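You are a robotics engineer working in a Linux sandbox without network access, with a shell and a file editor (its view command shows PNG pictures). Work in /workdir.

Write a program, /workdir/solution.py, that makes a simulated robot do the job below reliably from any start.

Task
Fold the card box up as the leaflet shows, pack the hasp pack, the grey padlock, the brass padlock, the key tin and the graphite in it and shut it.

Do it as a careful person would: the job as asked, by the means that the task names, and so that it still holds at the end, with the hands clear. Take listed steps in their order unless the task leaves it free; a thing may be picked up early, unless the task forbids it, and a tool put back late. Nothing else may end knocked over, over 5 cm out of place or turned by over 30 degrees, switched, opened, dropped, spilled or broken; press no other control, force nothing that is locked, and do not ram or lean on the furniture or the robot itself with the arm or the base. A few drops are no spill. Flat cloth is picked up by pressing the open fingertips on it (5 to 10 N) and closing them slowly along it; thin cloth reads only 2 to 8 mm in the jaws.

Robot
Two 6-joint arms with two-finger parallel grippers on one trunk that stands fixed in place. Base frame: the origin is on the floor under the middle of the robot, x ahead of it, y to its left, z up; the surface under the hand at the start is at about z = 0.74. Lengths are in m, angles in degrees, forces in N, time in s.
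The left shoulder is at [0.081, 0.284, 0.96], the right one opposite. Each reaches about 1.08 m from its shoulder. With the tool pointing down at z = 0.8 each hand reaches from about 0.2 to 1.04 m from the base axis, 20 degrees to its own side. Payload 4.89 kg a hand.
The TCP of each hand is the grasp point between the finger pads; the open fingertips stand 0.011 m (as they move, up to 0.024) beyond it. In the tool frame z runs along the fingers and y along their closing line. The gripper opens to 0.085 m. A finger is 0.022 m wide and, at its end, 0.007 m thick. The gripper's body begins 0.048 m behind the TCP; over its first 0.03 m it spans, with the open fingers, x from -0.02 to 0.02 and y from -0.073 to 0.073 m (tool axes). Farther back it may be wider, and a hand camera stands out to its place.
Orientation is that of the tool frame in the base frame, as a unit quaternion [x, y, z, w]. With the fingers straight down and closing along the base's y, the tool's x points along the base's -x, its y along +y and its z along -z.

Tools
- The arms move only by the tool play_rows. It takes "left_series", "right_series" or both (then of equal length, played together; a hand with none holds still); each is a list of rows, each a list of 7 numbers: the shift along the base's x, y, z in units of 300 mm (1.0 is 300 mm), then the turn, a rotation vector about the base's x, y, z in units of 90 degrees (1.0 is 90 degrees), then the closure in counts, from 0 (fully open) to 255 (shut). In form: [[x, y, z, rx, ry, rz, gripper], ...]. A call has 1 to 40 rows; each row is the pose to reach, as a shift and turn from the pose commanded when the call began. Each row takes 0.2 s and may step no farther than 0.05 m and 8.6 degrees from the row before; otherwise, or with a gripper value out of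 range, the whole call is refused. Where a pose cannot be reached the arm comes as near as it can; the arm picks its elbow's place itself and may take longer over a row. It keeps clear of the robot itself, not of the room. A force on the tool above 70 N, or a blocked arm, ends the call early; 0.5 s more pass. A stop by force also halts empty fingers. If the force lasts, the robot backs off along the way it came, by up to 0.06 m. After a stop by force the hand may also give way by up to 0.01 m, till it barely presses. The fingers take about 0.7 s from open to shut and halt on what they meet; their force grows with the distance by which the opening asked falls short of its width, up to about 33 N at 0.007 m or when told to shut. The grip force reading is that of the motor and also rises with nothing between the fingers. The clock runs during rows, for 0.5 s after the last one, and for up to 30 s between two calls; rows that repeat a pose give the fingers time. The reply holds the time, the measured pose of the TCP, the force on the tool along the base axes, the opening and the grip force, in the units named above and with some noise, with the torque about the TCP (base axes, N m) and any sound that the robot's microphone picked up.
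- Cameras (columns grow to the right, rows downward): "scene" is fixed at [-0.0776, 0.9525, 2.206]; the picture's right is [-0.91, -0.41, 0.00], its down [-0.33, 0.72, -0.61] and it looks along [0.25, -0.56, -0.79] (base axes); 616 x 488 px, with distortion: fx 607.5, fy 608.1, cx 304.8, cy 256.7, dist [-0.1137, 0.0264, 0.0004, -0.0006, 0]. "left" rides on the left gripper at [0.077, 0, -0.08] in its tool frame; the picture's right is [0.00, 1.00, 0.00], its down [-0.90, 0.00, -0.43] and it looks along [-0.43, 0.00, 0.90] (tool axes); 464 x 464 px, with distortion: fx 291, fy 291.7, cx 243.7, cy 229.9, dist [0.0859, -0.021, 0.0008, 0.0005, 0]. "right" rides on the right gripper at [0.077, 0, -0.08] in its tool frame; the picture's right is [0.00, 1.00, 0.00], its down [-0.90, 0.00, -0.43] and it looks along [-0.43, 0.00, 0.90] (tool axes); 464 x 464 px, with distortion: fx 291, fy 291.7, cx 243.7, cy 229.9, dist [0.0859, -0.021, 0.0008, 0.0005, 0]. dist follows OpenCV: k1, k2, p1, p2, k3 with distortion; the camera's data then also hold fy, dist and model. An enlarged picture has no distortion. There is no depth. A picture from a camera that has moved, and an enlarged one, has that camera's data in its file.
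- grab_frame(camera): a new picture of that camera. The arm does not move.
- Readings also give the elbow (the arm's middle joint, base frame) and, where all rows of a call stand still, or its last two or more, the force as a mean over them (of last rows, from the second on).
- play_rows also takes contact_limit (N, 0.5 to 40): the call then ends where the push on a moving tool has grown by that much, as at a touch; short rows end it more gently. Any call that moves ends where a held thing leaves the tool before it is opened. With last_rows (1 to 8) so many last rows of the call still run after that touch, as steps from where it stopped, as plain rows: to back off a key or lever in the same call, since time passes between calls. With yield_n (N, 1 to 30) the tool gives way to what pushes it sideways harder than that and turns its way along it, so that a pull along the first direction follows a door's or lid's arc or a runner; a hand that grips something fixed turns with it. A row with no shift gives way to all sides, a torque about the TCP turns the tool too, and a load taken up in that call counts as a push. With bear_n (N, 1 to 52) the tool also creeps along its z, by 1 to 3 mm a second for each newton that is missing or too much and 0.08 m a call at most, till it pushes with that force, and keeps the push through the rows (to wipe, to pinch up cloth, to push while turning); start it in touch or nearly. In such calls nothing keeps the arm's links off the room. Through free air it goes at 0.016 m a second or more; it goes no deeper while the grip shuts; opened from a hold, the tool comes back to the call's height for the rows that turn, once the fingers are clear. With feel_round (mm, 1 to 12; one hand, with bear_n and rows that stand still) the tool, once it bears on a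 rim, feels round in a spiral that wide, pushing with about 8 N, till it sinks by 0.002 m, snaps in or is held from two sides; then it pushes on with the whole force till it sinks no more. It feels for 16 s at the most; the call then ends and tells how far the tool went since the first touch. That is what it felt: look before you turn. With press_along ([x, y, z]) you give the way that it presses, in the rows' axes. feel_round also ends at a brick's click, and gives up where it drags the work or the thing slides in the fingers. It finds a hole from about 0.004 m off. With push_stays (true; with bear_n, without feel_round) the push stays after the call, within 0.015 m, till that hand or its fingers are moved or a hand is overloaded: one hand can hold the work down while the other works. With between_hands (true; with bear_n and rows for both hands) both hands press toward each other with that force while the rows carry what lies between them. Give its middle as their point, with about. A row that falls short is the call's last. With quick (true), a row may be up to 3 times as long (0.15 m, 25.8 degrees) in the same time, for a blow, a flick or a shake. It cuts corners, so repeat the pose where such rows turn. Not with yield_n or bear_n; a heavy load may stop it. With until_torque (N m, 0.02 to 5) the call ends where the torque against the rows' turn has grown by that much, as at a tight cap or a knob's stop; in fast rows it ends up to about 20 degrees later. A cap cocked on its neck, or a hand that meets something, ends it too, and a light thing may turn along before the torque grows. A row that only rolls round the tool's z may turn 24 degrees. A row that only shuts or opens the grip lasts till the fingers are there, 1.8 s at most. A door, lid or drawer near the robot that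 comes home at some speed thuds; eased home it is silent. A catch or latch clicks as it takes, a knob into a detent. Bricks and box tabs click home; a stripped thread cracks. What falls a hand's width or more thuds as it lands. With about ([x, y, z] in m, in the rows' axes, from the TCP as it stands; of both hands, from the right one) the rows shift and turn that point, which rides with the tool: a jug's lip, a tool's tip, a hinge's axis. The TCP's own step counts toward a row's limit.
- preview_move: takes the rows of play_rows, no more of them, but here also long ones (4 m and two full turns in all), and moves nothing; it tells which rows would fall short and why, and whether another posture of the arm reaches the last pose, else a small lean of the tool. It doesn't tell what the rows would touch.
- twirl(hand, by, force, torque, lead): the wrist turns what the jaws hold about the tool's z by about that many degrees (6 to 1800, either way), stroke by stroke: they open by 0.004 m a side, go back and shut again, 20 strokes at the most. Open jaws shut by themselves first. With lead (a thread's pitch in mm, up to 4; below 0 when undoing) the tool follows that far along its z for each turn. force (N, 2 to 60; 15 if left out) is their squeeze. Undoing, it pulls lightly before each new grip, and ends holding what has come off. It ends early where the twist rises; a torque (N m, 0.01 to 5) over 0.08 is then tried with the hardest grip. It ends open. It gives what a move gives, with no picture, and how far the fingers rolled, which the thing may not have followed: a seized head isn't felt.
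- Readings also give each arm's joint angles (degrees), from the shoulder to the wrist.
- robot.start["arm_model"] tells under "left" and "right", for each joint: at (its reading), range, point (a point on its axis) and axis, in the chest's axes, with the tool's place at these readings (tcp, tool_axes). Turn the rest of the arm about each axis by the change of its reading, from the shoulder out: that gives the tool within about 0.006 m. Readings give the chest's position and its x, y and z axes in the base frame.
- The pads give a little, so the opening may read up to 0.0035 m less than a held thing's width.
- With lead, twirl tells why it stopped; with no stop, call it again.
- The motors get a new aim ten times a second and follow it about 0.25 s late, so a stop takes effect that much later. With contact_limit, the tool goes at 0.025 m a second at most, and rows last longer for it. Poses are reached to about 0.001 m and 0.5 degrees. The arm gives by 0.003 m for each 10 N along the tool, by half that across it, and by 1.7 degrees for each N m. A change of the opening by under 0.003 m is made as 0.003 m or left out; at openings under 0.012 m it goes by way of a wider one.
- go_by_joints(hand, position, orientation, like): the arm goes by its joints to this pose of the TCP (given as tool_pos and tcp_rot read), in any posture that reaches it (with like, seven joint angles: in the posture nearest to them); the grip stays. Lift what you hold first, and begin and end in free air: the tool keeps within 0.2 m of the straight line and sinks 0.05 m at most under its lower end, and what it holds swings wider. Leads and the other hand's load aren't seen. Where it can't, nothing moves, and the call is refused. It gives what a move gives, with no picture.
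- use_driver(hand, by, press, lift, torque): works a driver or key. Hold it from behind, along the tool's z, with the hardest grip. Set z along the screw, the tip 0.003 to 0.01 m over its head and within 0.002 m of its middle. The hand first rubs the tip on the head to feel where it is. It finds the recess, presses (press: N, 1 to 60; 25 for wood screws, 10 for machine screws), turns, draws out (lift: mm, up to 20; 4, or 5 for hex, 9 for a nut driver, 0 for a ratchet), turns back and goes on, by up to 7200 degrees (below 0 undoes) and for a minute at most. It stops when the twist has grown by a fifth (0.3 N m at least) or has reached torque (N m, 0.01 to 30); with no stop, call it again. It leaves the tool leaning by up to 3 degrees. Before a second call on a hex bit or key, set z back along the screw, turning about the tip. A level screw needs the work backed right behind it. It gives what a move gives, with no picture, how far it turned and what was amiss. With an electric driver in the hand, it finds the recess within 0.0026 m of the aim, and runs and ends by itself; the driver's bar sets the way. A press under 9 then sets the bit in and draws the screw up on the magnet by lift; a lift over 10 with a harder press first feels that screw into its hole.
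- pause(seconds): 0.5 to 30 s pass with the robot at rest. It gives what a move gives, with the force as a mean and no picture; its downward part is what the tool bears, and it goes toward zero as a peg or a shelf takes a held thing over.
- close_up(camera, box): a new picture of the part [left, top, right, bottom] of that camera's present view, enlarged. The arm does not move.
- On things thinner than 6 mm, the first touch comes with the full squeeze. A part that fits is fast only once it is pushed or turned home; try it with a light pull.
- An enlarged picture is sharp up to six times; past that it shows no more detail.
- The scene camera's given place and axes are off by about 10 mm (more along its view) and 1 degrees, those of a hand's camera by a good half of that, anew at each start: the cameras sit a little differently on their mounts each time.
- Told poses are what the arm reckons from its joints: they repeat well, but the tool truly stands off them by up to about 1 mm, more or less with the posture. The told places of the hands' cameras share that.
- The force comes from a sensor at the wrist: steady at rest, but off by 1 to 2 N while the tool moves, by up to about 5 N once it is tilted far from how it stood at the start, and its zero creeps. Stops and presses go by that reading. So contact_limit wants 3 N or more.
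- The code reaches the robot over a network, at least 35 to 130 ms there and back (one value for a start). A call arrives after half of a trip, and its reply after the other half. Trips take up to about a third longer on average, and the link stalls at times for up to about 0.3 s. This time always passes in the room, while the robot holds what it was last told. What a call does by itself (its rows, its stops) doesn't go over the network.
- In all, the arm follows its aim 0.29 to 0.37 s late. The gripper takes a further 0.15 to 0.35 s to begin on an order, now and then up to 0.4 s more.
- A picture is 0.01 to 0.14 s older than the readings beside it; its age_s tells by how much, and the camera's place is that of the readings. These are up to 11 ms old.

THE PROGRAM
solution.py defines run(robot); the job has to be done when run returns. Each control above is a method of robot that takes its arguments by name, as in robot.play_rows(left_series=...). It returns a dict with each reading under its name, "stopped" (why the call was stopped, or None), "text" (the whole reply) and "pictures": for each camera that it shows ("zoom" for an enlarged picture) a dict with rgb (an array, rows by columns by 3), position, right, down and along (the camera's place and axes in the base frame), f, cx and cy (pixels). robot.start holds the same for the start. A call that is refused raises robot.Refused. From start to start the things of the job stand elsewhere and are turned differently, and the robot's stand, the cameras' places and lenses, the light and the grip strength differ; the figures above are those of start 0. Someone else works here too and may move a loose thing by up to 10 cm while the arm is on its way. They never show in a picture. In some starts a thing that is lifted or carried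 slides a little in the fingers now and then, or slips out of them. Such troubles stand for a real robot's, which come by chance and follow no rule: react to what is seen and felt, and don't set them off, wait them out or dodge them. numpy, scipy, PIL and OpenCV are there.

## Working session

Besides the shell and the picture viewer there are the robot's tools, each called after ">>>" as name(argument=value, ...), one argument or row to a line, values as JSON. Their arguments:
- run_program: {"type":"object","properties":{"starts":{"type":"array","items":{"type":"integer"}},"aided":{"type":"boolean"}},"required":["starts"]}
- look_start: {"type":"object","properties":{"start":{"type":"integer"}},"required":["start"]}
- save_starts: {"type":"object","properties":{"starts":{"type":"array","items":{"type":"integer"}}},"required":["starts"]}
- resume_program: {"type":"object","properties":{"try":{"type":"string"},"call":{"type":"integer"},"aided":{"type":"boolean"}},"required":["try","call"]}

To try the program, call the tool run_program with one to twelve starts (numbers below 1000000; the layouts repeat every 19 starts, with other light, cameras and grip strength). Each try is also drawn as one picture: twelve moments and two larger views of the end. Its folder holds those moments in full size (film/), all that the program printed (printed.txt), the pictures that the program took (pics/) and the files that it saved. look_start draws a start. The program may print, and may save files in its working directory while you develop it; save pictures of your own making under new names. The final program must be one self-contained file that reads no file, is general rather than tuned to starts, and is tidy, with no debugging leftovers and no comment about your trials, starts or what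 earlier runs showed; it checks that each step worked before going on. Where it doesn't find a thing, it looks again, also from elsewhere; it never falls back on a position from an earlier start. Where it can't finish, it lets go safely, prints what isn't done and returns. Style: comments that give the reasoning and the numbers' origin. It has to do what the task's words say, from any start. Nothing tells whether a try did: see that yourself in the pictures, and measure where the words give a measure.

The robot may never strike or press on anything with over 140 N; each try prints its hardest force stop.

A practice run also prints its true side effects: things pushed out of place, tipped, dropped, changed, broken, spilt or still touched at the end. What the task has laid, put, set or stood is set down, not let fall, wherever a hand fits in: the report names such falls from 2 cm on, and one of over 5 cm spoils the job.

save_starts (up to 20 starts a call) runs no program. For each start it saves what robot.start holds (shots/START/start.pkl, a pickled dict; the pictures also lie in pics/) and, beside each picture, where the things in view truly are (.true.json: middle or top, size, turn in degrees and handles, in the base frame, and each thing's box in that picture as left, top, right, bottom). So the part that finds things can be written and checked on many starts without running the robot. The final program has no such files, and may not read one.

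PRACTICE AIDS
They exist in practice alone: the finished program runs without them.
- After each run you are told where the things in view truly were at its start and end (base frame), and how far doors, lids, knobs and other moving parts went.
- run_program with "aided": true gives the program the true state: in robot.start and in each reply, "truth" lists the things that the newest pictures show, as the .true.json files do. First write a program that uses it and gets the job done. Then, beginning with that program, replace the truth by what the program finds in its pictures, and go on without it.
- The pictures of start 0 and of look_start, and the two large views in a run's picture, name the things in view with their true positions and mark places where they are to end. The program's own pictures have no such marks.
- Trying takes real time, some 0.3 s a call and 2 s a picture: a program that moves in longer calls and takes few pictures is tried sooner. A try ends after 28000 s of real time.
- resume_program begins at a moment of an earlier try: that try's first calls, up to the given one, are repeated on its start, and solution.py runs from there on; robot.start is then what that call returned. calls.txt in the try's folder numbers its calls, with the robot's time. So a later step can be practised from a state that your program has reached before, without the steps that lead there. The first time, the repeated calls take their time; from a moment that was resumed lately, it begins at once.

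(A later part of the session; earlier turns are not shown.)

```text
truly, at the start (base frame, m): card box middle [0.52, -0.228, 0.741], turned 156.0 degrees; hasp pack middle [0.639, 0.111, 0.76], turned 123.0 degrees; card box inside top [0.52, -0.23, 0.743], turned 156.0 degrees; grey padlock middle [0.668, 0.223, 0.76], turned 123.0 degrees; brass padlock middle [0.718, 0.15, 0.759], turned 123.0 degrees; key tin middle [0.555, 0.179, 0.76], turned 123.0 degrees; graphite middle [0.576, 0.079, 0.76], turned 123.0 degrees; card box left side middle [0.635, -0.281, 0.741], turned to 0.0 degrees (shut 90.0, open 0.0); card box left back ear middle [0.588, -0.384, 0.741], turned to 0.0 degrees (shut 90.0, open 0.0); box leaflet middle [0.865, -0.249, 0.873], turned -102.0 degrees; card box left front ear middle [0.683, -0.176, 0.741], turned to -0.0 degrees (shut 90.0, open 0.0); card box back wall middle [0.473, -0.332, 0.741], turned to -0.0 degrees (shut 90.0, open 0.0); shed set board middle [0.628, 0.149, 0.745], turned 123.0 degrees; card box left lid wing middle [0.533, -0.482, 0.741], turned to 0.0 degrees (shut 90.0, open 0.0); card box front wall middle [0.567, -0.125, 0.741], turned to -0.0 degrees (shut 90.0, open 0.0); card box wall top middle [0.579, -0.099, 0.741], turned to -0.0 degrees (shut 90.0, open 0.0)
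truly, at the end (base frame, m): card box inside top [0.513, -0.163, 0.743], turned -180.0 degrees; card box wall top middle [0.513, -0.075, 0.791], turned to 88.6 degrees (shut 90.0, open 0.0); card box back wall middle [0.513, -0.25, 0.766], turned to 90.0 degrees (shut 90.0, open 0.0); card box front wall middle [0.513, -0.072, 0.766], turned to 89.4 degrees (shut 90.0, open 0.0); card box lid middle [0.513, -0.166, 0.787], turned to 92.2 degrees (shut 90.0, open 0.0); card box inner wall middle [0.513, -0.079, 0.767], turned to 90.6 degrees (shut 90.0, open 0.0); card box lid flap middle [0.513, -0.083, 0.764], turned to 88.0 degrees (shut 90.0, open 0.0); card box left lid wing middle [0.609, -0.164, 0.768], turned to 94.7 degrees (shut 90.0, open 0.0); card box left side middle [0.615, -0.161, 0.766], turned to 89.4 degrees (shut 90.0, open 0.0); card box right lid wing middle [0.417, -0.164, 0.768], turned to 93.3 degrees (shut 90.0, open 0.0); card box right side middle [0.411, -0.161, 0.766], turned to 89.4 degrees (shut 90.0, open 0.0); shed set board middle [0.628, 0.149, 0.745], turned 123.0 degrees; box leaflet middle [0.865, -0.249, 0.873], turned -102.0 degrees
truly, parts that move: card box left side turns from 90 (shut) to 0 (open) degrees: 0 at the start, 0 to 146 on the way, 89.4 at the end; card box left back ear turns from 90 (shut) to 0 (open) degrees: 0 at the start, -27.6 to 156.5 on the way, 89.6 at the end; card box left front ear turns from 90 (shut) to 0 (open) degrees: -0 at the start, -27.7 to 152.8 on the way, 89.6 at the end; card box back wall turns from 90 (shut) to 0 (open) degrees: -0 at the start, -0.2 to 90.5 on the way, 90 at the end; card box left lid wing turns from 90 (shut) to 0 (open) degrees: 0 at the start, 0 to 158.6 on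 the way, 94.7 at the end; card box front wall turns from 90 (shut) to 0 (open) degrees: -0 at the start, -0 to 90.6 on the way, 89.4 at the end; card box wall top turns from 90 (shut) to 0 (open) degrees: -0 at the start, -0 to 95 on the way, 88.6 at the end; card box right side turns from 90 (shut) to 0 (open) degrees: 0 at the start, 0 to 146.4 on the way, 89.4 at the end
The box is folded, packed and shut.

start 979: the program ran to its end; ended at 830 s after 400 calls; force stops 0; side effects: none; picture: runs/077_start979/film.png
truly, at the start (base frame, m): card box middle [0.431, -0.202, 0.741], turned 174.0 degrees; card box inside top [0.431, -0.204, 0.743], turned 174.0 degrees; grey padlock middle [0.364, 0.221, 0.76], turned -157.0 degrees; brass padlock middle [0.444, 0.256, 0.759], turned -157.0 degrees; graphite middle [0.488, 0.104, 0.76], turned -157.0 degrees; card box left side middle [0.557, -0.215, 0.741], turned to 0.0 degrees (shut 90.0, open 0.0); card box left front ear middle [0.569, -0.101, 0.741], turned to -0.0 degrees (shut 90.0, open 0.0); box leaflet middle [0.763, -0.225, 0.873], turned -103.0 degrees; card box front wall middle [0.443, -0.089, 0.741], turned to -0.0 degrees (shut 90.0, open 0.0); card box wall top middle [0.446, -0.061, 0.741], turned to -0.0 degrees (shut 90.0, open 0.0); card box left back ear middle [0.545, -0.328, 0.741], turned to 0.0 degrees (shut 90.0, open 0.0); card box inner wall middle [0.449, -0.034, 0.741], turned to -0.0 degrees (shut 90.0, open 0.0); card box back wall middle [0.42, -0.315, 0.741], turned to -0.0 degrees (shut 90.0, open 0.0); shed set board middle [0.429, 0.168, 0.745], turned -157.0 degrees; card box left lid wing middle [0.524, -0.438, 0.741], turned to 0.0 degrees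 (shut 90.0, open 0.0); card box lid middle [0.409, -0.423, 0.741], turned to 0.0 degrees (shut 90.0, open 0.0)
truly, at the end (base frame, m): card box inside top [0.504, -0.161, 0.743], turned 180.0 degrees; card box wall top middle [0.505, -0.074, 0.79], turned to 91.3 degrees (shut 90.0, open 0.0); card box back wall middle [0.503, -0.249, 0.766], turned to 90.0 degrees (shut 90.0, open 0.0); card box lid middle [0.504, -0.165, 0.787], turned to 92.3 degrees (shut 90.0, open 0.0); card box front wall middle [0.505, -0.07, 0.766], turned to 89.4 degrees (shut 90.0, open 0.0); card box inner wall middle [0.505, -0.077, 0.766], turned to 87.9 degrees (shut 90.0, open 0.0); card box lid flap middle [0.504, -0.081, 0.764], turned to 87.9 degrees (shut 90.0, open 0.0); box leaflet middle [0.763, -0.225, 0.873], turned -103.0 degrees; card box left lid wing middle [0.6, -0.163, 0.768], turned to 94.1 degrees (shut 90.0, open 0.0); card box left side middle [0.606, -0.16, 0.766], turned to 89.4 degrees (shut 90.0, open 0.0); card box right lid wing middle [0.408, -0.161, 0.768], turned to 94.3 degrees (shut 90.0, open 0.0); card box right side middle [0.402, -0.159, 0.766], turned to 89.4 degrees (shut 90.0, open 0.0); shed set board middle [0.429, 0.168, 0.745], turned -157.0 degrees
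truly, parts that move: card box left side turns from 90 (shut) to 0 (open) degrees: 0 at the start, 0 to 146.5 on the way, 89.4 at the end; card box left front ear turns from 90 (shut) to 0 (open) degrees: -0 at the start, -27.9 to 153.8 on the way, 89.6 at the end; card box front wall turns from 90 (shut) to 0 (open) degrees: -0 at the start, -0 to 90.6 on the way, 89.4 at the end; card box wall top turns from 90 (shut) to 0 (open) degrees: -0 at the start, -0 to 94.8 on the way, 91.3 at the end; card box left back ear turns from 90 (shut) to 0 (open) degrees: 0 at the start, -27.9 to 156.7 on the way, 89.6 at the end; card box inner wall turns from 90 (shut) to 0 (open) degrees: -0 at the start, -0 to 123.1 on the way, 87.9 at the end; card box back wall turns from 90 (shut) to 0 (open) degrees: -0 at the start, -0.1 to 90.5 on the way, 90 at the end; card box left lid wing turns from 90 (shut) to 0 (open) degrees: 0 at the start, 0 to 157.6 on the way, 94.1 at the end
The box is folded, packed and shut.

start 1004: the program ran to its end; ended at 840 s after 428 calls; force stops 0; side effects: none; picture: runs/077_start1004/film.png
truly, at the start (base frame, m): card box middle [0.388, -0.232, 0.741], turned 175.0 degrees; hasp pack middle [0.597, 0.198, 0.76], turned -81.0 degrees; card box inside top [0.388, -0.234, 0.743], turned 175.0 degrees; grey padlock middle [0.525, 0.108, 0.76], turned -81.0 degrees; brass padlock middle [0.509, 0.194, 0.759], turned -81.0 degrees; key tin middle [0.646, 0.102, 0.76], turned -81.0 degrees; graphite middle [0.667, 0.202, 0.76], turned -81.0 degrees; box leaflet middle [0.742, -0.242, 0.873], turned -94.0 degrees; card box left side middle [0.514, -0.243, 0.741], turned to 0.0 degrees (shut 90.0, open 0.0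); card box left back ear middle [0.504, -0.356, 0.741], turned to 0.0 degrees (shut 90.0, open 0.0); shed set board middle [0.591, 0.159, 0.745], turned -81.0 degrees; card box left front ear middle [0.524, -0.129, 0.741], turned to -0.0 degrees (shut 90.0, open 0.0); card box left lid wing middle [0.484, -0.467, 0.741], turned to 0.0 degrees (shut 90.0, open 0.0); card box back wall middle [0.378, -0.346, 0.741], turned to -0.0 degrees (shut 90.0, open 0.0); card box front wall middle [0.398, -0.119, 0.741], turned to -0.0 degrees (shut 90.0, open 0.0); card box lid middle [0.369, -0.454, 0.741], turned to 0.0 degrees (shut 90.0, open 0.0)
truly, at the end (base frame, m): card box inside top [0.502, -0.165, 0.743], turned -180.0 degrees; card box wall top middle [0.502, -0.078, 0.79], turned to 92.1 degrees (shut 90.0, open 0.0); box leaflet middle [0.742, -0.242, 0.873], turned -94.0 degrees; card box back wall middle [0.503, -0.253, 0.766], turned to 89.9 degrees (shut 90.0, open 0.0); card box lid middle [0.502, -0.169, 0.787], turned to 92.3 degrees (shut 90.0, open 0.0); card box front wall middle [0.502, -0.074, 0.766], turned to 89.4 degrees (shut 90.0, open 0.0); card box inner wall middle [0.502, -0.081, 0.766], turned to 87.1 degrees (shut 90.0, open 0.0); card box lid flap middle [0.502, -0.085, 0.764], turned to 87.9 degrees (shut 90.0, open 0.0); card box left lid wing middle [0.598, -0.166, 0.768], turned to 94.4 degrees (shut 90.0, open 0.0); card box left side middle [0.604, -0.163, 0.766], turned to 89.4 degrees (shut 90.0, open 0.0); card box right lid wing middle [0.406, -0.167, 0.768], turned to 93.7 degrees (shut 90.0, open 0.0); card box right side middle [0.4, -0.164, 0.766], turned to 89.4 degrees (shut 90.0, open 0.0); shed set board middle [0.591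, 0.159, 0.745], turned -81.0 degrees
truly, parts that move: card box left side turns from 90 (shut) to 0 (open) degrees: 0 at the start, 0 to 145.9 on the way, 89.4 at the end; card box left back ear turns from 90 (shut) to 0 (open) degrees: 0 at the start, -27.1 to 155.2 on the way, 89.6 at the end; card box left front ear turns from 90 (shut) to 0 (open) degrees: -0 at the start, -27.2 to 153.1 on the way, 89.6 at the end; card box left lid wing turns from 90 (shut) to 0 (open) degrees: 0 at the start, 0 to 158.2 on the way, 94.4 at the end; card box back wall turns from 90 (shut) to 0 (open) degrees: -0 at the start, -0.2 to 90.5 on the way, 89.9 at the end; card box front wall turns from 90 (shut) to 0 (open) degrees: -0 at the start, -0 to 90.6 on the way, 89.4 at the end; card box lid turns from 90 (shut) to 0 (open) degrees: 0 at the start, -5.4 to 92.3 on the way, 92.3 at the end; card box wall top turns from 90 (shut) to 0 (open) degrees: -0 at the start, -0 to 95 on the way, 92.1 at the end
Starting the step again: the brass padlock was not gripped
The box is folded, packed and shut.

start 1024: the program ran to its end; ended at 745 s after 369 calls; force stops 0; side effects: none; picture: runs/077_start1024/film.png
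truly, at the start (base frame, m): card box middle [0.435, -0.168, 0.741], turned 166.0 degrees; hasp pack middle [0.537, 0.242, 0.76], turned -45.0 degrees; card box inside top [0.434, -0.17, 0.743], turned 166.0 degrees; grey padlock middle [0.533, 0.126, 0.76], turned -45.0 degrees; brass padlock middle [0.469, 0.186, 0.759], turned -45.0 degrees; key tin middle [0.634, 0.193, 0.76], turned -45.0 degrees; graphite middle [0.592, 0.286, 0.76], turned -45.0 degrees; card box left side middle [0.557, -0.2, 0.741], turned to 0.0 degrees (shut 90.0, open 0.0); card box left back ear middle [0.529, -0.309, 0.741], turned to 0.0 degrees (shut 90.0, open 0.0); shed set board middle [0.556, 0.206, 0.745], turned -45.0 degrees; card box left front ear middle [0.585, -0.088, 0.741], turned to -0.0 degrees (shut 90.0, open 0.0); card box back wall middle [0.407, -0.279, 0.741], turned to -0.0 degrees (shut 90.0, open 0.0); card box front wall middle [0.463, -0.058, 0.741], turned to -0.0 degrees (shut 90.0, open 0.0); card box wall top middle [0.469, -0.031, 0.741], turned to -0.0 degrees (shut 90.0, open 0.0); card box inner wall middle [0.476, -0.005, 0.741], turned to -0.0 degrees (shut 90.0, open 0.0); card box left lid wing middle [0.492, -0.416, 0.741], turned to 0.0 degrees (shut 90.0, open 0.0)
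truly, at the end (base frame, m): card box inside top [0.509, -0.179, 0.743], turned -180.0 degrees; card box wall top middle [0.508, -0.091, 0.791], turned to 87.8 degrees (shut 90.0, open 0.0); card box back wall middle [0.509, -0.266, 0.766], turned to 90.0 degrees (shut 90.0, open 0.0); card box lid middle [0.509, -0.182, 0.787], turned to 92.3 degrees (shut 90.0, open 0.0); card box front wall middle [0.508, -0.088, 0.766], turned to 89.4 degrees (shut 90.0, open 0.0); card box inner wall middle [0.508, -0.095, 0.767], turned to 91.3 degrees (shut 90.0, open 0.0); card box lid flap middle [0.508, -0.098, 0.764], turned to 87.9 degrees (shut 90.0, open 0.0); card box left lid wing middle [0.604, -0.179, 0.768], turned to 94.7 degrees (shut 90.0, open 0.0); card box left side middle [0.61, -0.176, 0.766], turned to 89.4 degrees (shut 90.0, open 0.0); card box right lid wing middle [0.413, -0.18, 0.768], turned to 93.2 degrees (shut 90.0, open 0.0); card box right side middle [0.407, -0.178, 0.766], turned to 89.4 degrees (shut 90.0, open 0.0); box leaflet middle [0.832, -0.186, 0.873], turned -89.0 degrees; shed set board middle [0.556, 0.206, 0.745], turned -45.0 degrees
truly, parts that move: card box left side turns from 90 (shut) to 0 (open) degrees: 0 at the start, 0 to 146.4 on the way, 89.4 at the end; card box left back ear turns from 90 (shut) to 0 (open) degrees: 0 at the start, -27.9 to 155.1 on the way, 89.6 at the end; card box left front ear turns from 90 (shut) to 0 (open) degrees: -0 at the start, -27.9 to 155.4 on the way, 89.6 at the end; card box back wall turns from 90 (shut) to 0 (open) degrees: -0 at the start, -0.2 to 90.5 on the way, 90 at the end; card box front wall turns from 90 (shut) to 0 (open) degrees: -0 at the start, -0 to 90.6 on the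 way, 89.4 at the end; card box wall top turns from 90 (shut) to 0 (open) degrees: -0 at the start, -0 to 95 on the way, 87.8 at the end; card box inner wall turns from 90 (shut) to 0 (open) degrees: -0 at the start, -0 to 124.1 on the way, 91.3 at the end; card box left lid wing turns from 90 (shut) to 0 (open) degrees: 0 at the start, 0 to 158.7 on the way, 94.7 at the end
The box is folded, packed and shut.

start 1038: the program ran to its end; ended at 791 s after 389 calls; force stops 0; side effects: none; picture: runs/077_start1038/film.png
truly, at the start (base frame, m): card box middle [0.408, -0.21, 0.741], turned 158.0 degrees; hasp pack middle [0.555, 0.17, 0.76], turned -180.0 degrees; card box inside top [0.407, -0.212, 0.743], turned 158.0 degrees; grey padlock middle [0.477, 0.255, 0.76], turned -180.0 degrees; brass padlock middle [0.565, 0.258, 0.759], turned -180.0 degrees; key tin middle [0.452, 0.136, 0.76], turned -180.0 degrees; graphite middle [0.548, 0.1, 0.76], turned -180.0 degrees; card box left front ear middle [0.567, -0.15, 0.741], turned to -0.0 degrees (shut 90.0, open 0.0); card box left side middle [0.525, -0.257, 0.741], turned to 0.0 degrees (shut 90.0, open 0.0); box leaflet middle [0.769, -0.163, 0.873], turned -92.0 degrees; card box front wall middle [0.45, -0.105, 0.741], turned to -0.0 degrees (shut 90.0, open 0.0); card box wall top middle [0.46, -0.079, 0.741], turned to -0.0 degrees (shut 90.0, open 0.0); card box inner wall middle [0.47, -0.053, 0.741], turned to -0.0 degrees (shut 90.0, open 0.0); shed set board middle [0.517, 0.182, 0.745], turned -180.0 degrees; card box left back ear middle [0.483, -0.362, 0.741], turned to 0.0 degrees (shut 90.0, open 0.0); card box back wall middle [0.366, -0.316, 0.741], turned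 to -0.0 degrees (shut 90.0, open 0.0)
truly, at the end (base frame, m): card box inside top [0.495, -0.158, 0.743], turned -180.0 degrees; card box wall top middle [0.495, -0.07, 0.79], turned to 91.1 degrees (shut 90.0, open 0.0); card box back wall middle [0.495, -0.246, 0.766], turned to 90.0 degrees (shut 90.0, open 0.0); card box front wall middle [0.495, -0.067, 0.766], turned to 89.4 degrees (shut 90.0, open 0.0); card box lid middle [0.495, -0.162, 0.787], turned to 92.2 degrees (shut 90.0, open 0.0); card box inner wall middle [0.495, -0.074, 0.766], turned to 88.1 degrees (shut 90.0, open 0.0); card box lid flap middle [0.495, -0.078, 0.764], turned to 88.0 degrees (shut 90.0, open 0.0); card box left lid wing middle [0.591, -0.159, 0.768], turned to 93.6 degrees (shut 90.0, open 0.0); card box left side middle [0.597, -0.156, 0.766], turned to 89.4 degrees (shut 90.0, open 0.0); box leaflet middle [0.769, -0.163, 0.873], turned -92.0 degrees; card box right lid wing middle [0.399, -0.159, 0.768], turned to 92.7 degrees (shut 90.0, open 0.0); card box right side middle [0.393, -0.157, 0.766], turned to 89.4 degrees (shut 90.0, open 0.0); shed set board middle [0.517, 0.182, 0.745], turned -180.0 degrees
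truly, parts that move: card box left front ear turns from 90 (shut) to 0 (open) degrees: -0 at the start, -27.9 to 154.3 on the way, 89.6 at the end; card box left side turns from 90 (shut) to 0 (open) degrees: 0 at the start, 0 to 146.6 on the way, 89.4 at the end; card box front wall turns from 90 (shut) to 0 (open) degrees: -0 at the start, -0 to 90.6 on the way, 89.4 at the end; card box wall top turns from 90 (shut) to 0 (open) degrees: -0 at the start, -0 to 95 on the way, 91.1 at the end; card box inner wall turns from 90 (shut) to 0 (open) degrees: -0 at the start, -0 to 122.9 on the way, 88.1 at the end; card box left back ear turns from 90 (shut) to 0 (open) degrees: 0 at the start, -27.9 to 155.2 on the way, 89.6 at the end; card box back wall turns from 90 (shut) to 0 (open) degrees: -0 at the start, -0.1 to 90.5 on the way, 90 at the end; card box lid turns from 90 (shut) to 0 (open) degrees: 0 at the start, -5.4 to 92.2 on the way, 92.2 at the end
The box is folded, packed and shut.

start 1059: the program ran to its end; ended at 829 s after 413 calls; force stops 0; side effects: none; picture: runs/077_start1059/film.png
truly, at the start (base frame, m): card box middle [0.425, -0.21, 0.741], turned -7.0 degrees; hasp pack middle [0.577, 0.237, 0.76], turned 83.0 degrees; card box inside top [0.425, -0.208, 0.743], turned -7.0 degrees; grey padlock middle [0.671, 0.304, 0.76], turned 83.0 degrees; brass padlock middle [0.662, 0.216, 0.759], turned 83.0 degrees; key tin middle [0.556, 0.343, 0.76], turned 83.0 degrees; graphite middle [0.508, 0.253, 0.76], turned 83.0 degrees; box leaflet middle [0.721, -0.2, 0.873], turned -87.0 degrees; shed set board middle [0.593, 0.273, 0.745], turned 83.0 degrees; card box right side middle [0.55, -0.226, 0.741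], turned to 0.0 degrees (shut 90.0, open 0.0); card box right back ear middle [0.565, -0.114, 0.741], turned to 0.0 degrees (shut 90.0, open 0.0); card box back wall middle [0.44, -0.097, 0.741], turned to -0.0 degrees (shut 90.0, open 0.0); card box right front ear middle [0.535, -0.34, 0.741], turned to -0.0 degrees (shut 90.0, open 0.0); card box right lid wing middle [0.569, -0.001, 0.741], turned to 0.0 degrees (shut 90.0, open 0.0); card box lid flap middle [0.467, 0.114, 0.741], turned to 0.0 degrees (shut 90.0, open 0.0); card box lid middle [0.454, 0.011, 0.741], turned to 0.0 degrees (shut 90.0, open 0.0)
truly, at the end (base frame, m): card box inside top [0.434, -0.316, 0.743], turned 0.0 degrees; card box wall top middle [0.434, -0.404, 0.791], turned to 89.5 degrees (shut 90.0, open 0.0); card box back wall middle [0.435, -0.229, 0.766], turned to 90.0 degrees (shut 90.0, open 0.0); card box front wall middle [0.434, -0.407, 0.766], turned to 89.4 degrees (shut 90.0, open 0.0); card box inner wall middle [0.434, -0.4, 0.766], turned to 89.7 degrees (shut 90.0, open 0.0); card box lid middle [0.434, -0.313, 0.787], turned to 92.3 degrees (shut 90.0, open 0.0); card box lid flap middle [0.434, -0.397, 0.764], turned to 88.0 degrees (shut 90.0, open 0.0); card box right lid wing middle [0.53, -0.316, 0.768], turned to 93.5 degrees (shut 90.0, open 0.0); card box right side middle [0.536, -0.318, 0.766], turned to 89.4 degrees (shut 90.0, open 0.0); box leaflet middle [0.721, -0.2, 0.873], turned -87.0 degrees; card box left lid wing middle [0.339, -0.315, 0.768], turned to 94.6 degrees (shut 90.0, open 0.0); card box left side middle [0.332, -0.317, 0.766], turned to 89.4 degrees (shut 90.0, open 0.0)
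truly, parts that move: card box right side turns from 90 (shut) to 0 (open) degrees: 0 at the start, 0 to 145.2 on the way, 89.4 at the end; card box right back ear turns from 90 (shut) to 0 (open) degrees: 0 at the start, -25.4 to 153.6 on the way, 89.6 at the end; card box back wall turns from 90 (shut) to 0 (open) degrees: -0 at the start, -1.5 to 90.5 on the way, 90 at the end; card box right front ear turns from 90 (shut) to 0 (open) degrees: -0 at the start, -25.4 to 153.5 on the way, 89.6 at the end; card box right lid wing turns from 90 (shut) to 0 (open) degrees: 0 at the start, 0 to 156.7 on the way, 93.5 at the end; card box lid flap turns from 90 (shut) to 0 (open) degrees: 0 at the start, 0 to 105.7 on the way, 88 at the end; card box lid turns from 90 (shut) to 0 (open) degrees: 0 at the start, -4.4 to 92.3 on the way, 92.3 at the end; card box front wall turns from 90 (shut) to 0 (open) degrees: -0 at the start, -0 to 90.6 on the way, 89.4 at the end
The box is folded, packed and shut.
```

```bash
cd /workdir; cmp solution.py /tmp/final_077.py && echo final-in-place; cat tools/inside.py; python3 tools/inside.py 077
```

```text
final-in-place
"""inside.py RUN : the last low picture of the left camera (after the last thing is packed) of each start"""
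import sys,glob,json,cv2,numpy as np
ims=[]
for d in sorted(glob.glob(f'/workdir/runs/{sys.argv[1]}_*'),key=lambda d:int(d.split('start')[1])):
    fs=[f for f in sorted(glob.glob(d+'/pics/*_left.json')) if 'true' not in f]
    rs={f.split('/')[-1][:3] for f in glob.glob(d+'/pics/*_right.json')}
    alone=[f for f in fs if not {'%03d'%(int(f.split('/')[-1][:3])+k) for k in(-1,1)}&rs]
    im=cv2.resize(cv2.imread(alone[-1][:-5]+'.png')[20:400,42:422],(340,340),interpolation=cv2.INTER_AREA)
    cv2.putText(im,d.split('start')[1],(5,20),0,.7,(255,255,255),2); ims.append(im)
ims+=[ims[0]*0]*(-len(ims)%4)
cv2.imwrite('/workdir/v/o.png',np.vstack([np.hstack(ims[i:i+4]) for i in range(0,len(ims),4)]))
```

View /workdir/v/o.png

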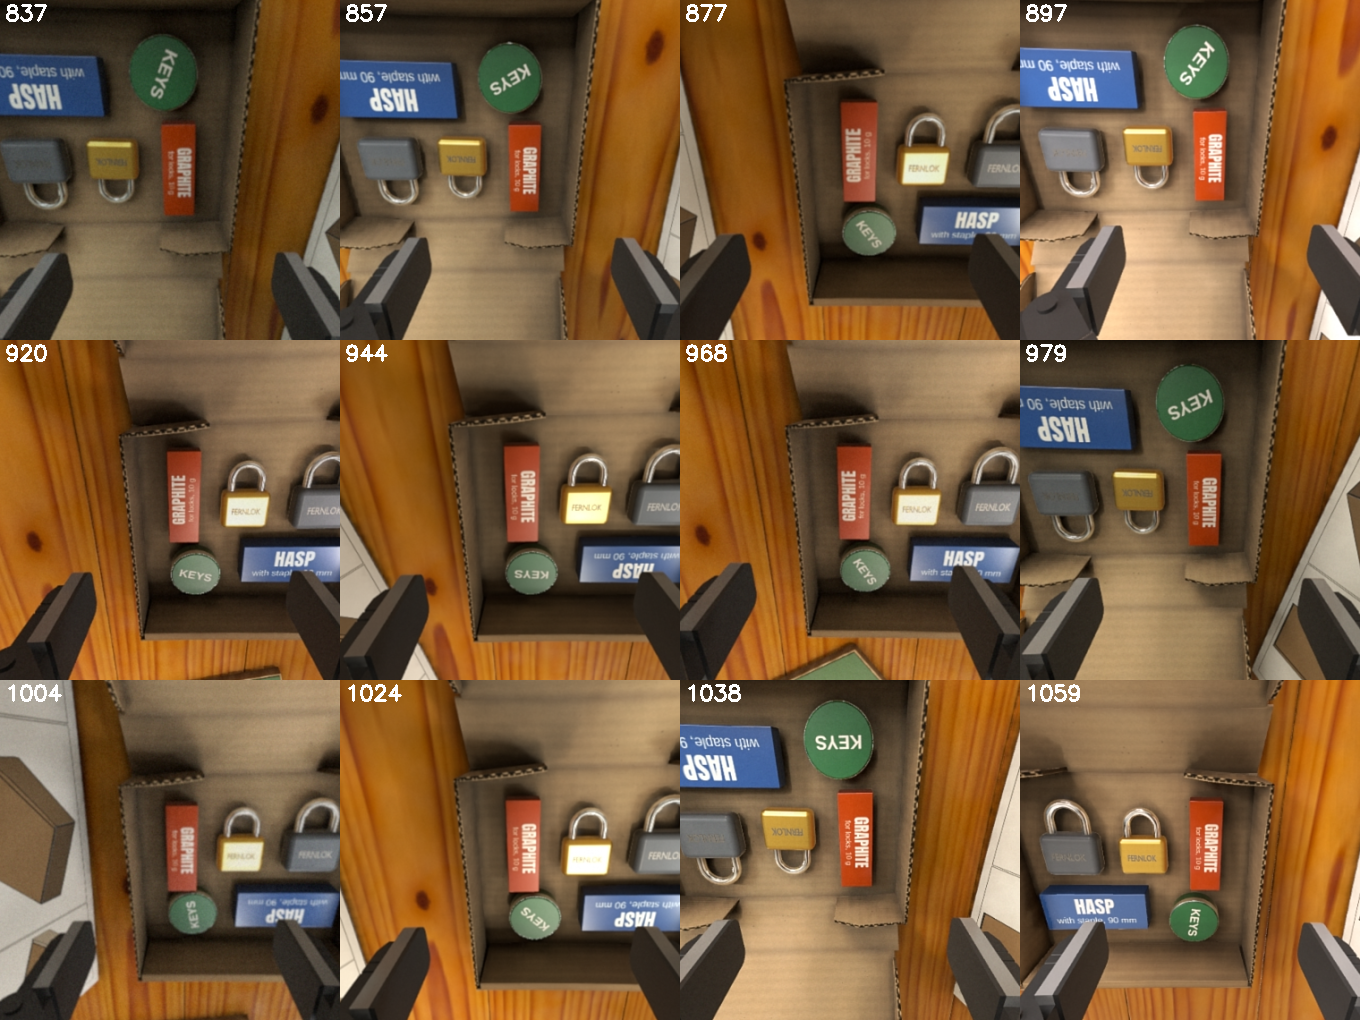

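```bash
cd /workdir && python3 - <<'E'
import glob,cv2,numpy as np
rows=[]
for s in (857,920,1004):
    d=f'runs/077_start{s}'
    fs=[f for f in sorted(glob.glob(d+'/pics/*_left.json')) if 'true' not in f]
    rs={f.split('/')[-1][:3] for f in glob.glob(d+'/pics/*_right.json')}
    alone=[f for f in fs if not {'%03d'%(int(f.split('/')[-1][:3])+k) for k in(-1,1)}&rs]
    print(s,len(alone))
    ims=[]
    for f in alone:
        im=cv2.resize(cv2.imread(f[:-5]+'.png'),(190,190),interpolation=cv2.INTER_AREA)
        cv2.putText(im,f"{s}:{f.split('/')[-1][:3]}",(3,14),0,.45,(255,255,255),1); ims.append(im)
    ims+=[ims[0]*0]*(-len(ims)%9)
    rows+=[np.hstack(ims[i:i+9]) for i in range(0,len(ims),9)]
cv2.imwrite('v/o.png',np.vstack(rows))
E
```

```text
857 17
920 19
1004 17
```

View /workdir/v/o.png

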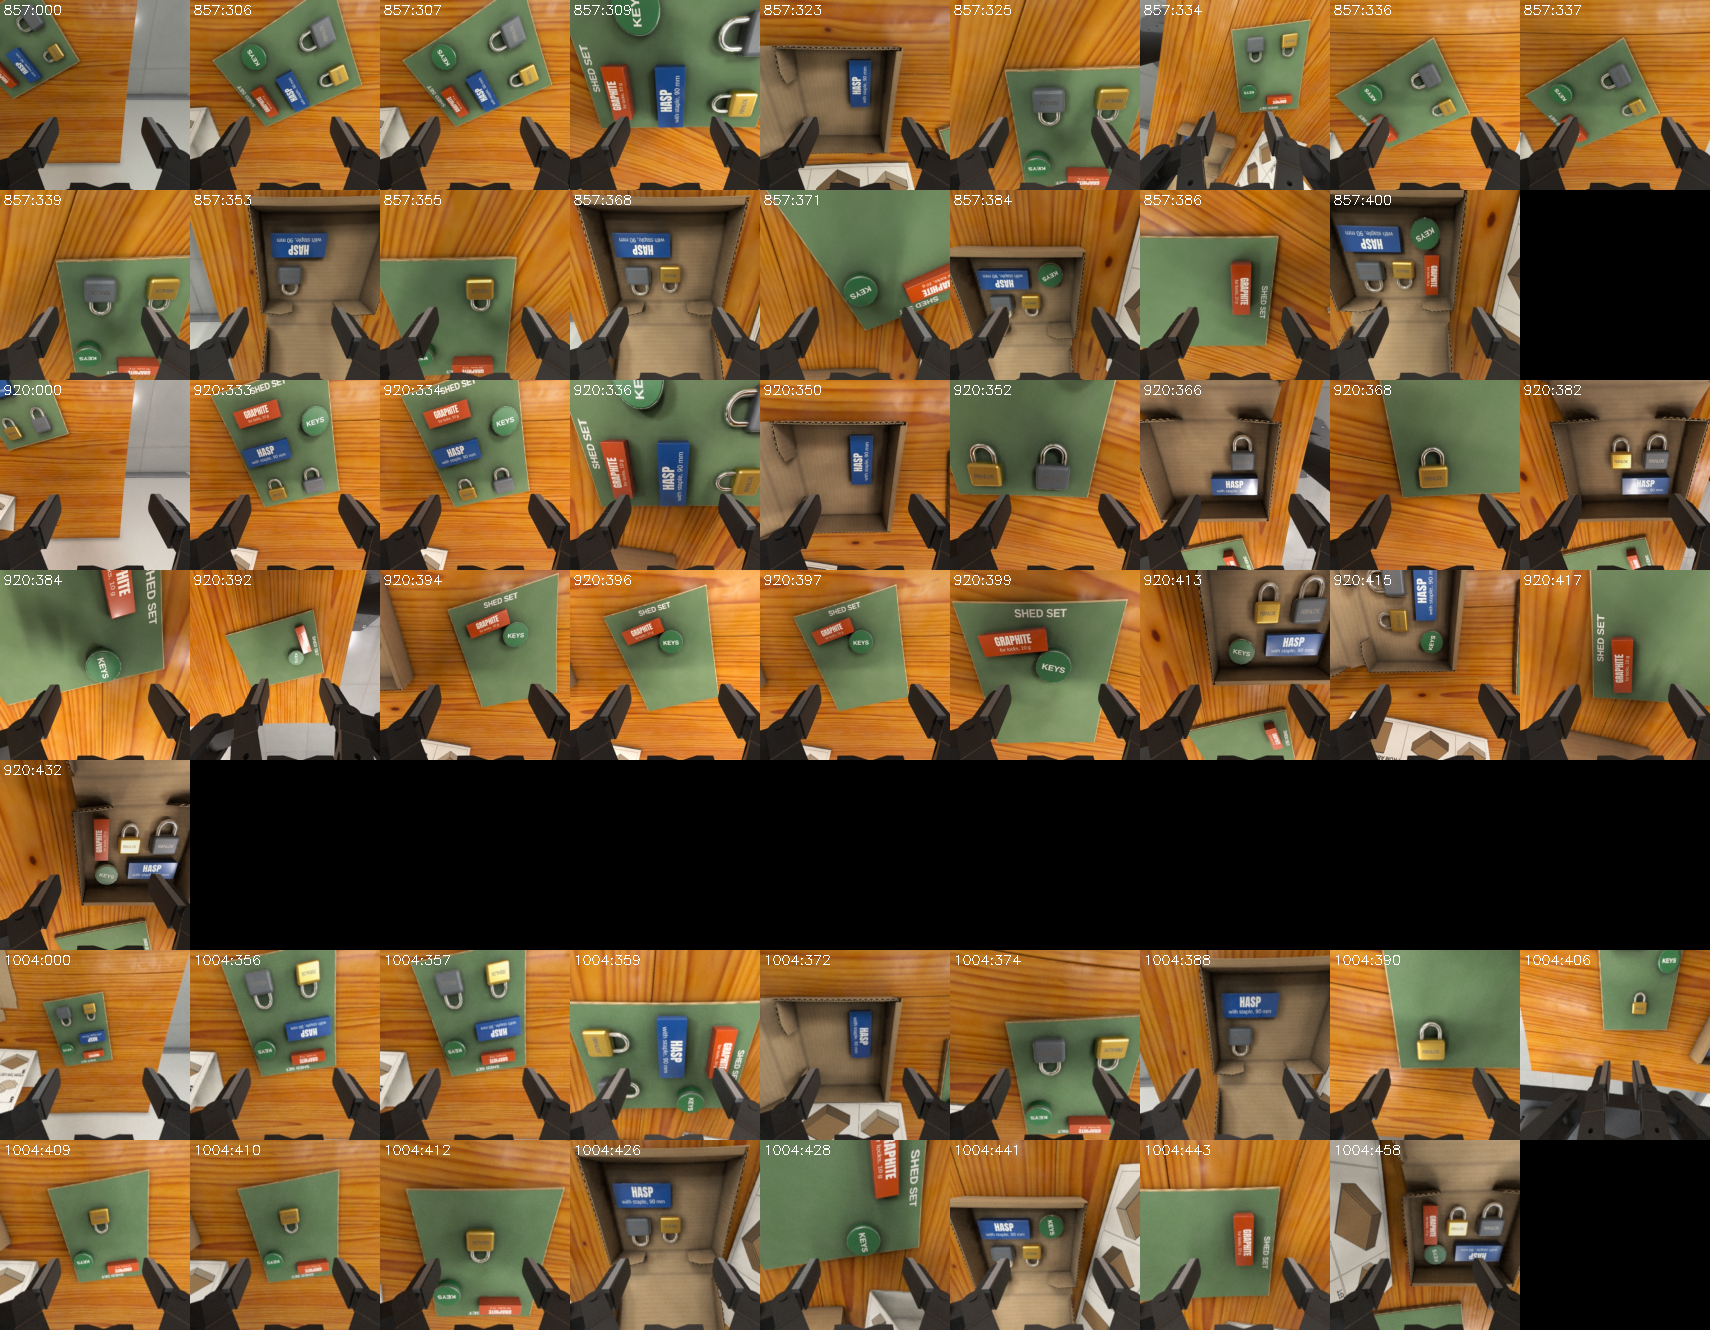

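```bash
cd /workdir && cmp solution.py /tmp/final_077.py && cmp solution.py runs/077_start837/solution.py && echo "same as the file that was run" && sed -n 1,32p solution.py && grep -nEi '#.*(trial|earlier|layout|practice|start [0-9]|run [0-9]|debug)|pickle|truth|\bopen\(' solution.py; echo checked
```

```text
same as the file that was run
"""Folds the card box as the leaflet shows, packs the five things and shuts the lid.

The hand cameras find the blank, the leaflet and the things. The box is a model of panels and creases that is
fitted to its outline in the pictures, and every move is laid out in the box's own frame. Each step is looked
at, or felt, afterwards and is done again if it has not worked.

Lengths are in mm, forces in N, and angles in degrees unless they go into a sine or a rotation.
"""
import contextlib
import itertools
import re

import numpy as np
import cv2
from scipy.optimize import least_squares
from scipy.spatial import ConvexHull
from scipy.spatial.transform import Rotation

HANDS = ("left", "right")
UP = np.array([0.0, 0.0, 1.0])
TABLE = 740.0       # the table's top, as stated


class Trouble(Exception):
    """A step did not work out and cannot be mended."""


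def unit(v):
    v = np.asarray(v, float)
    return v / np.linalg.norm(v)


checked
```

View /workdir/runs/077_start920/film.png

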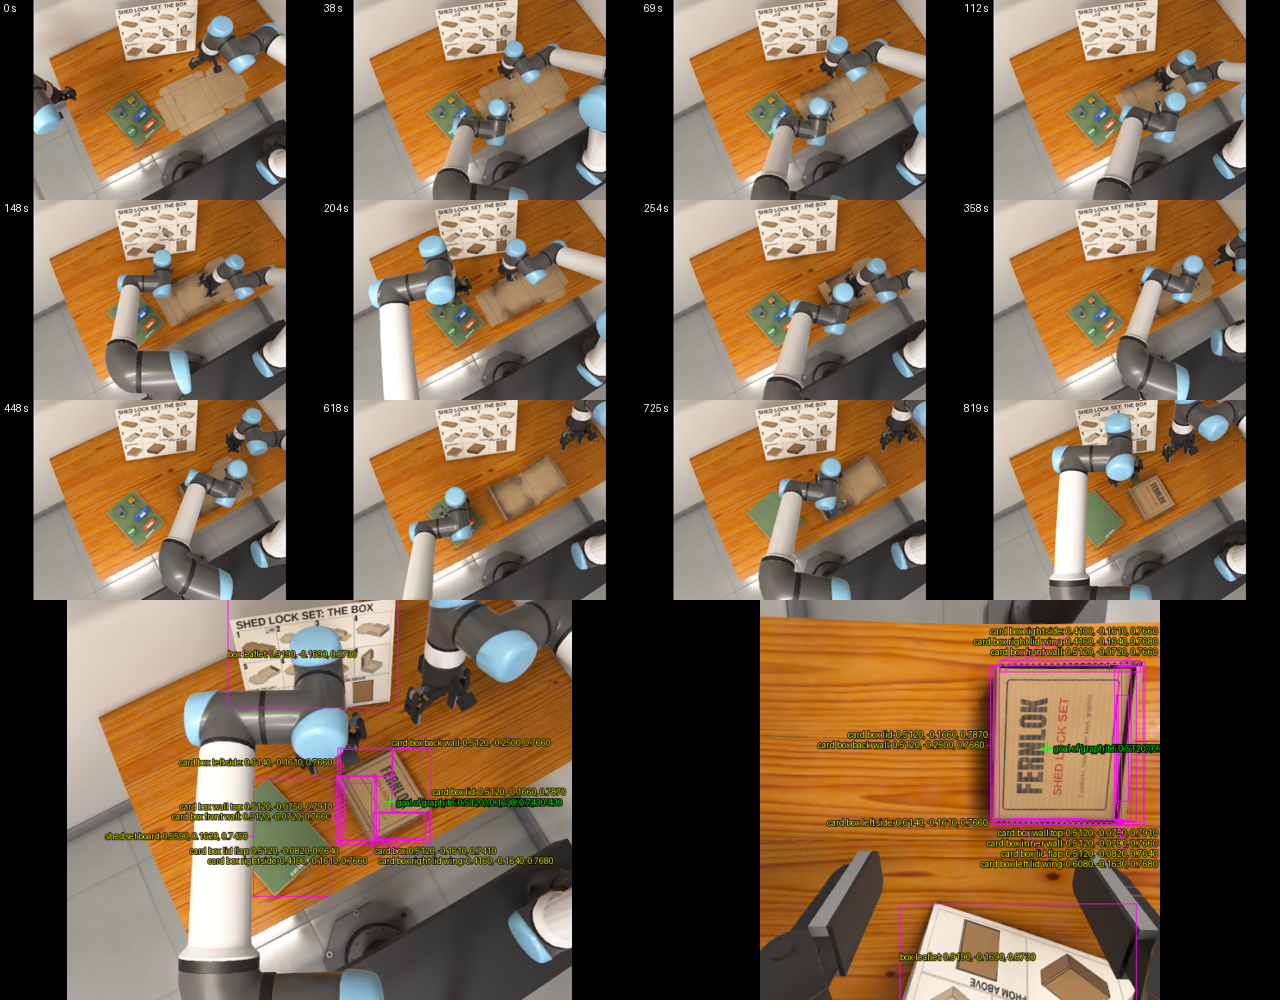

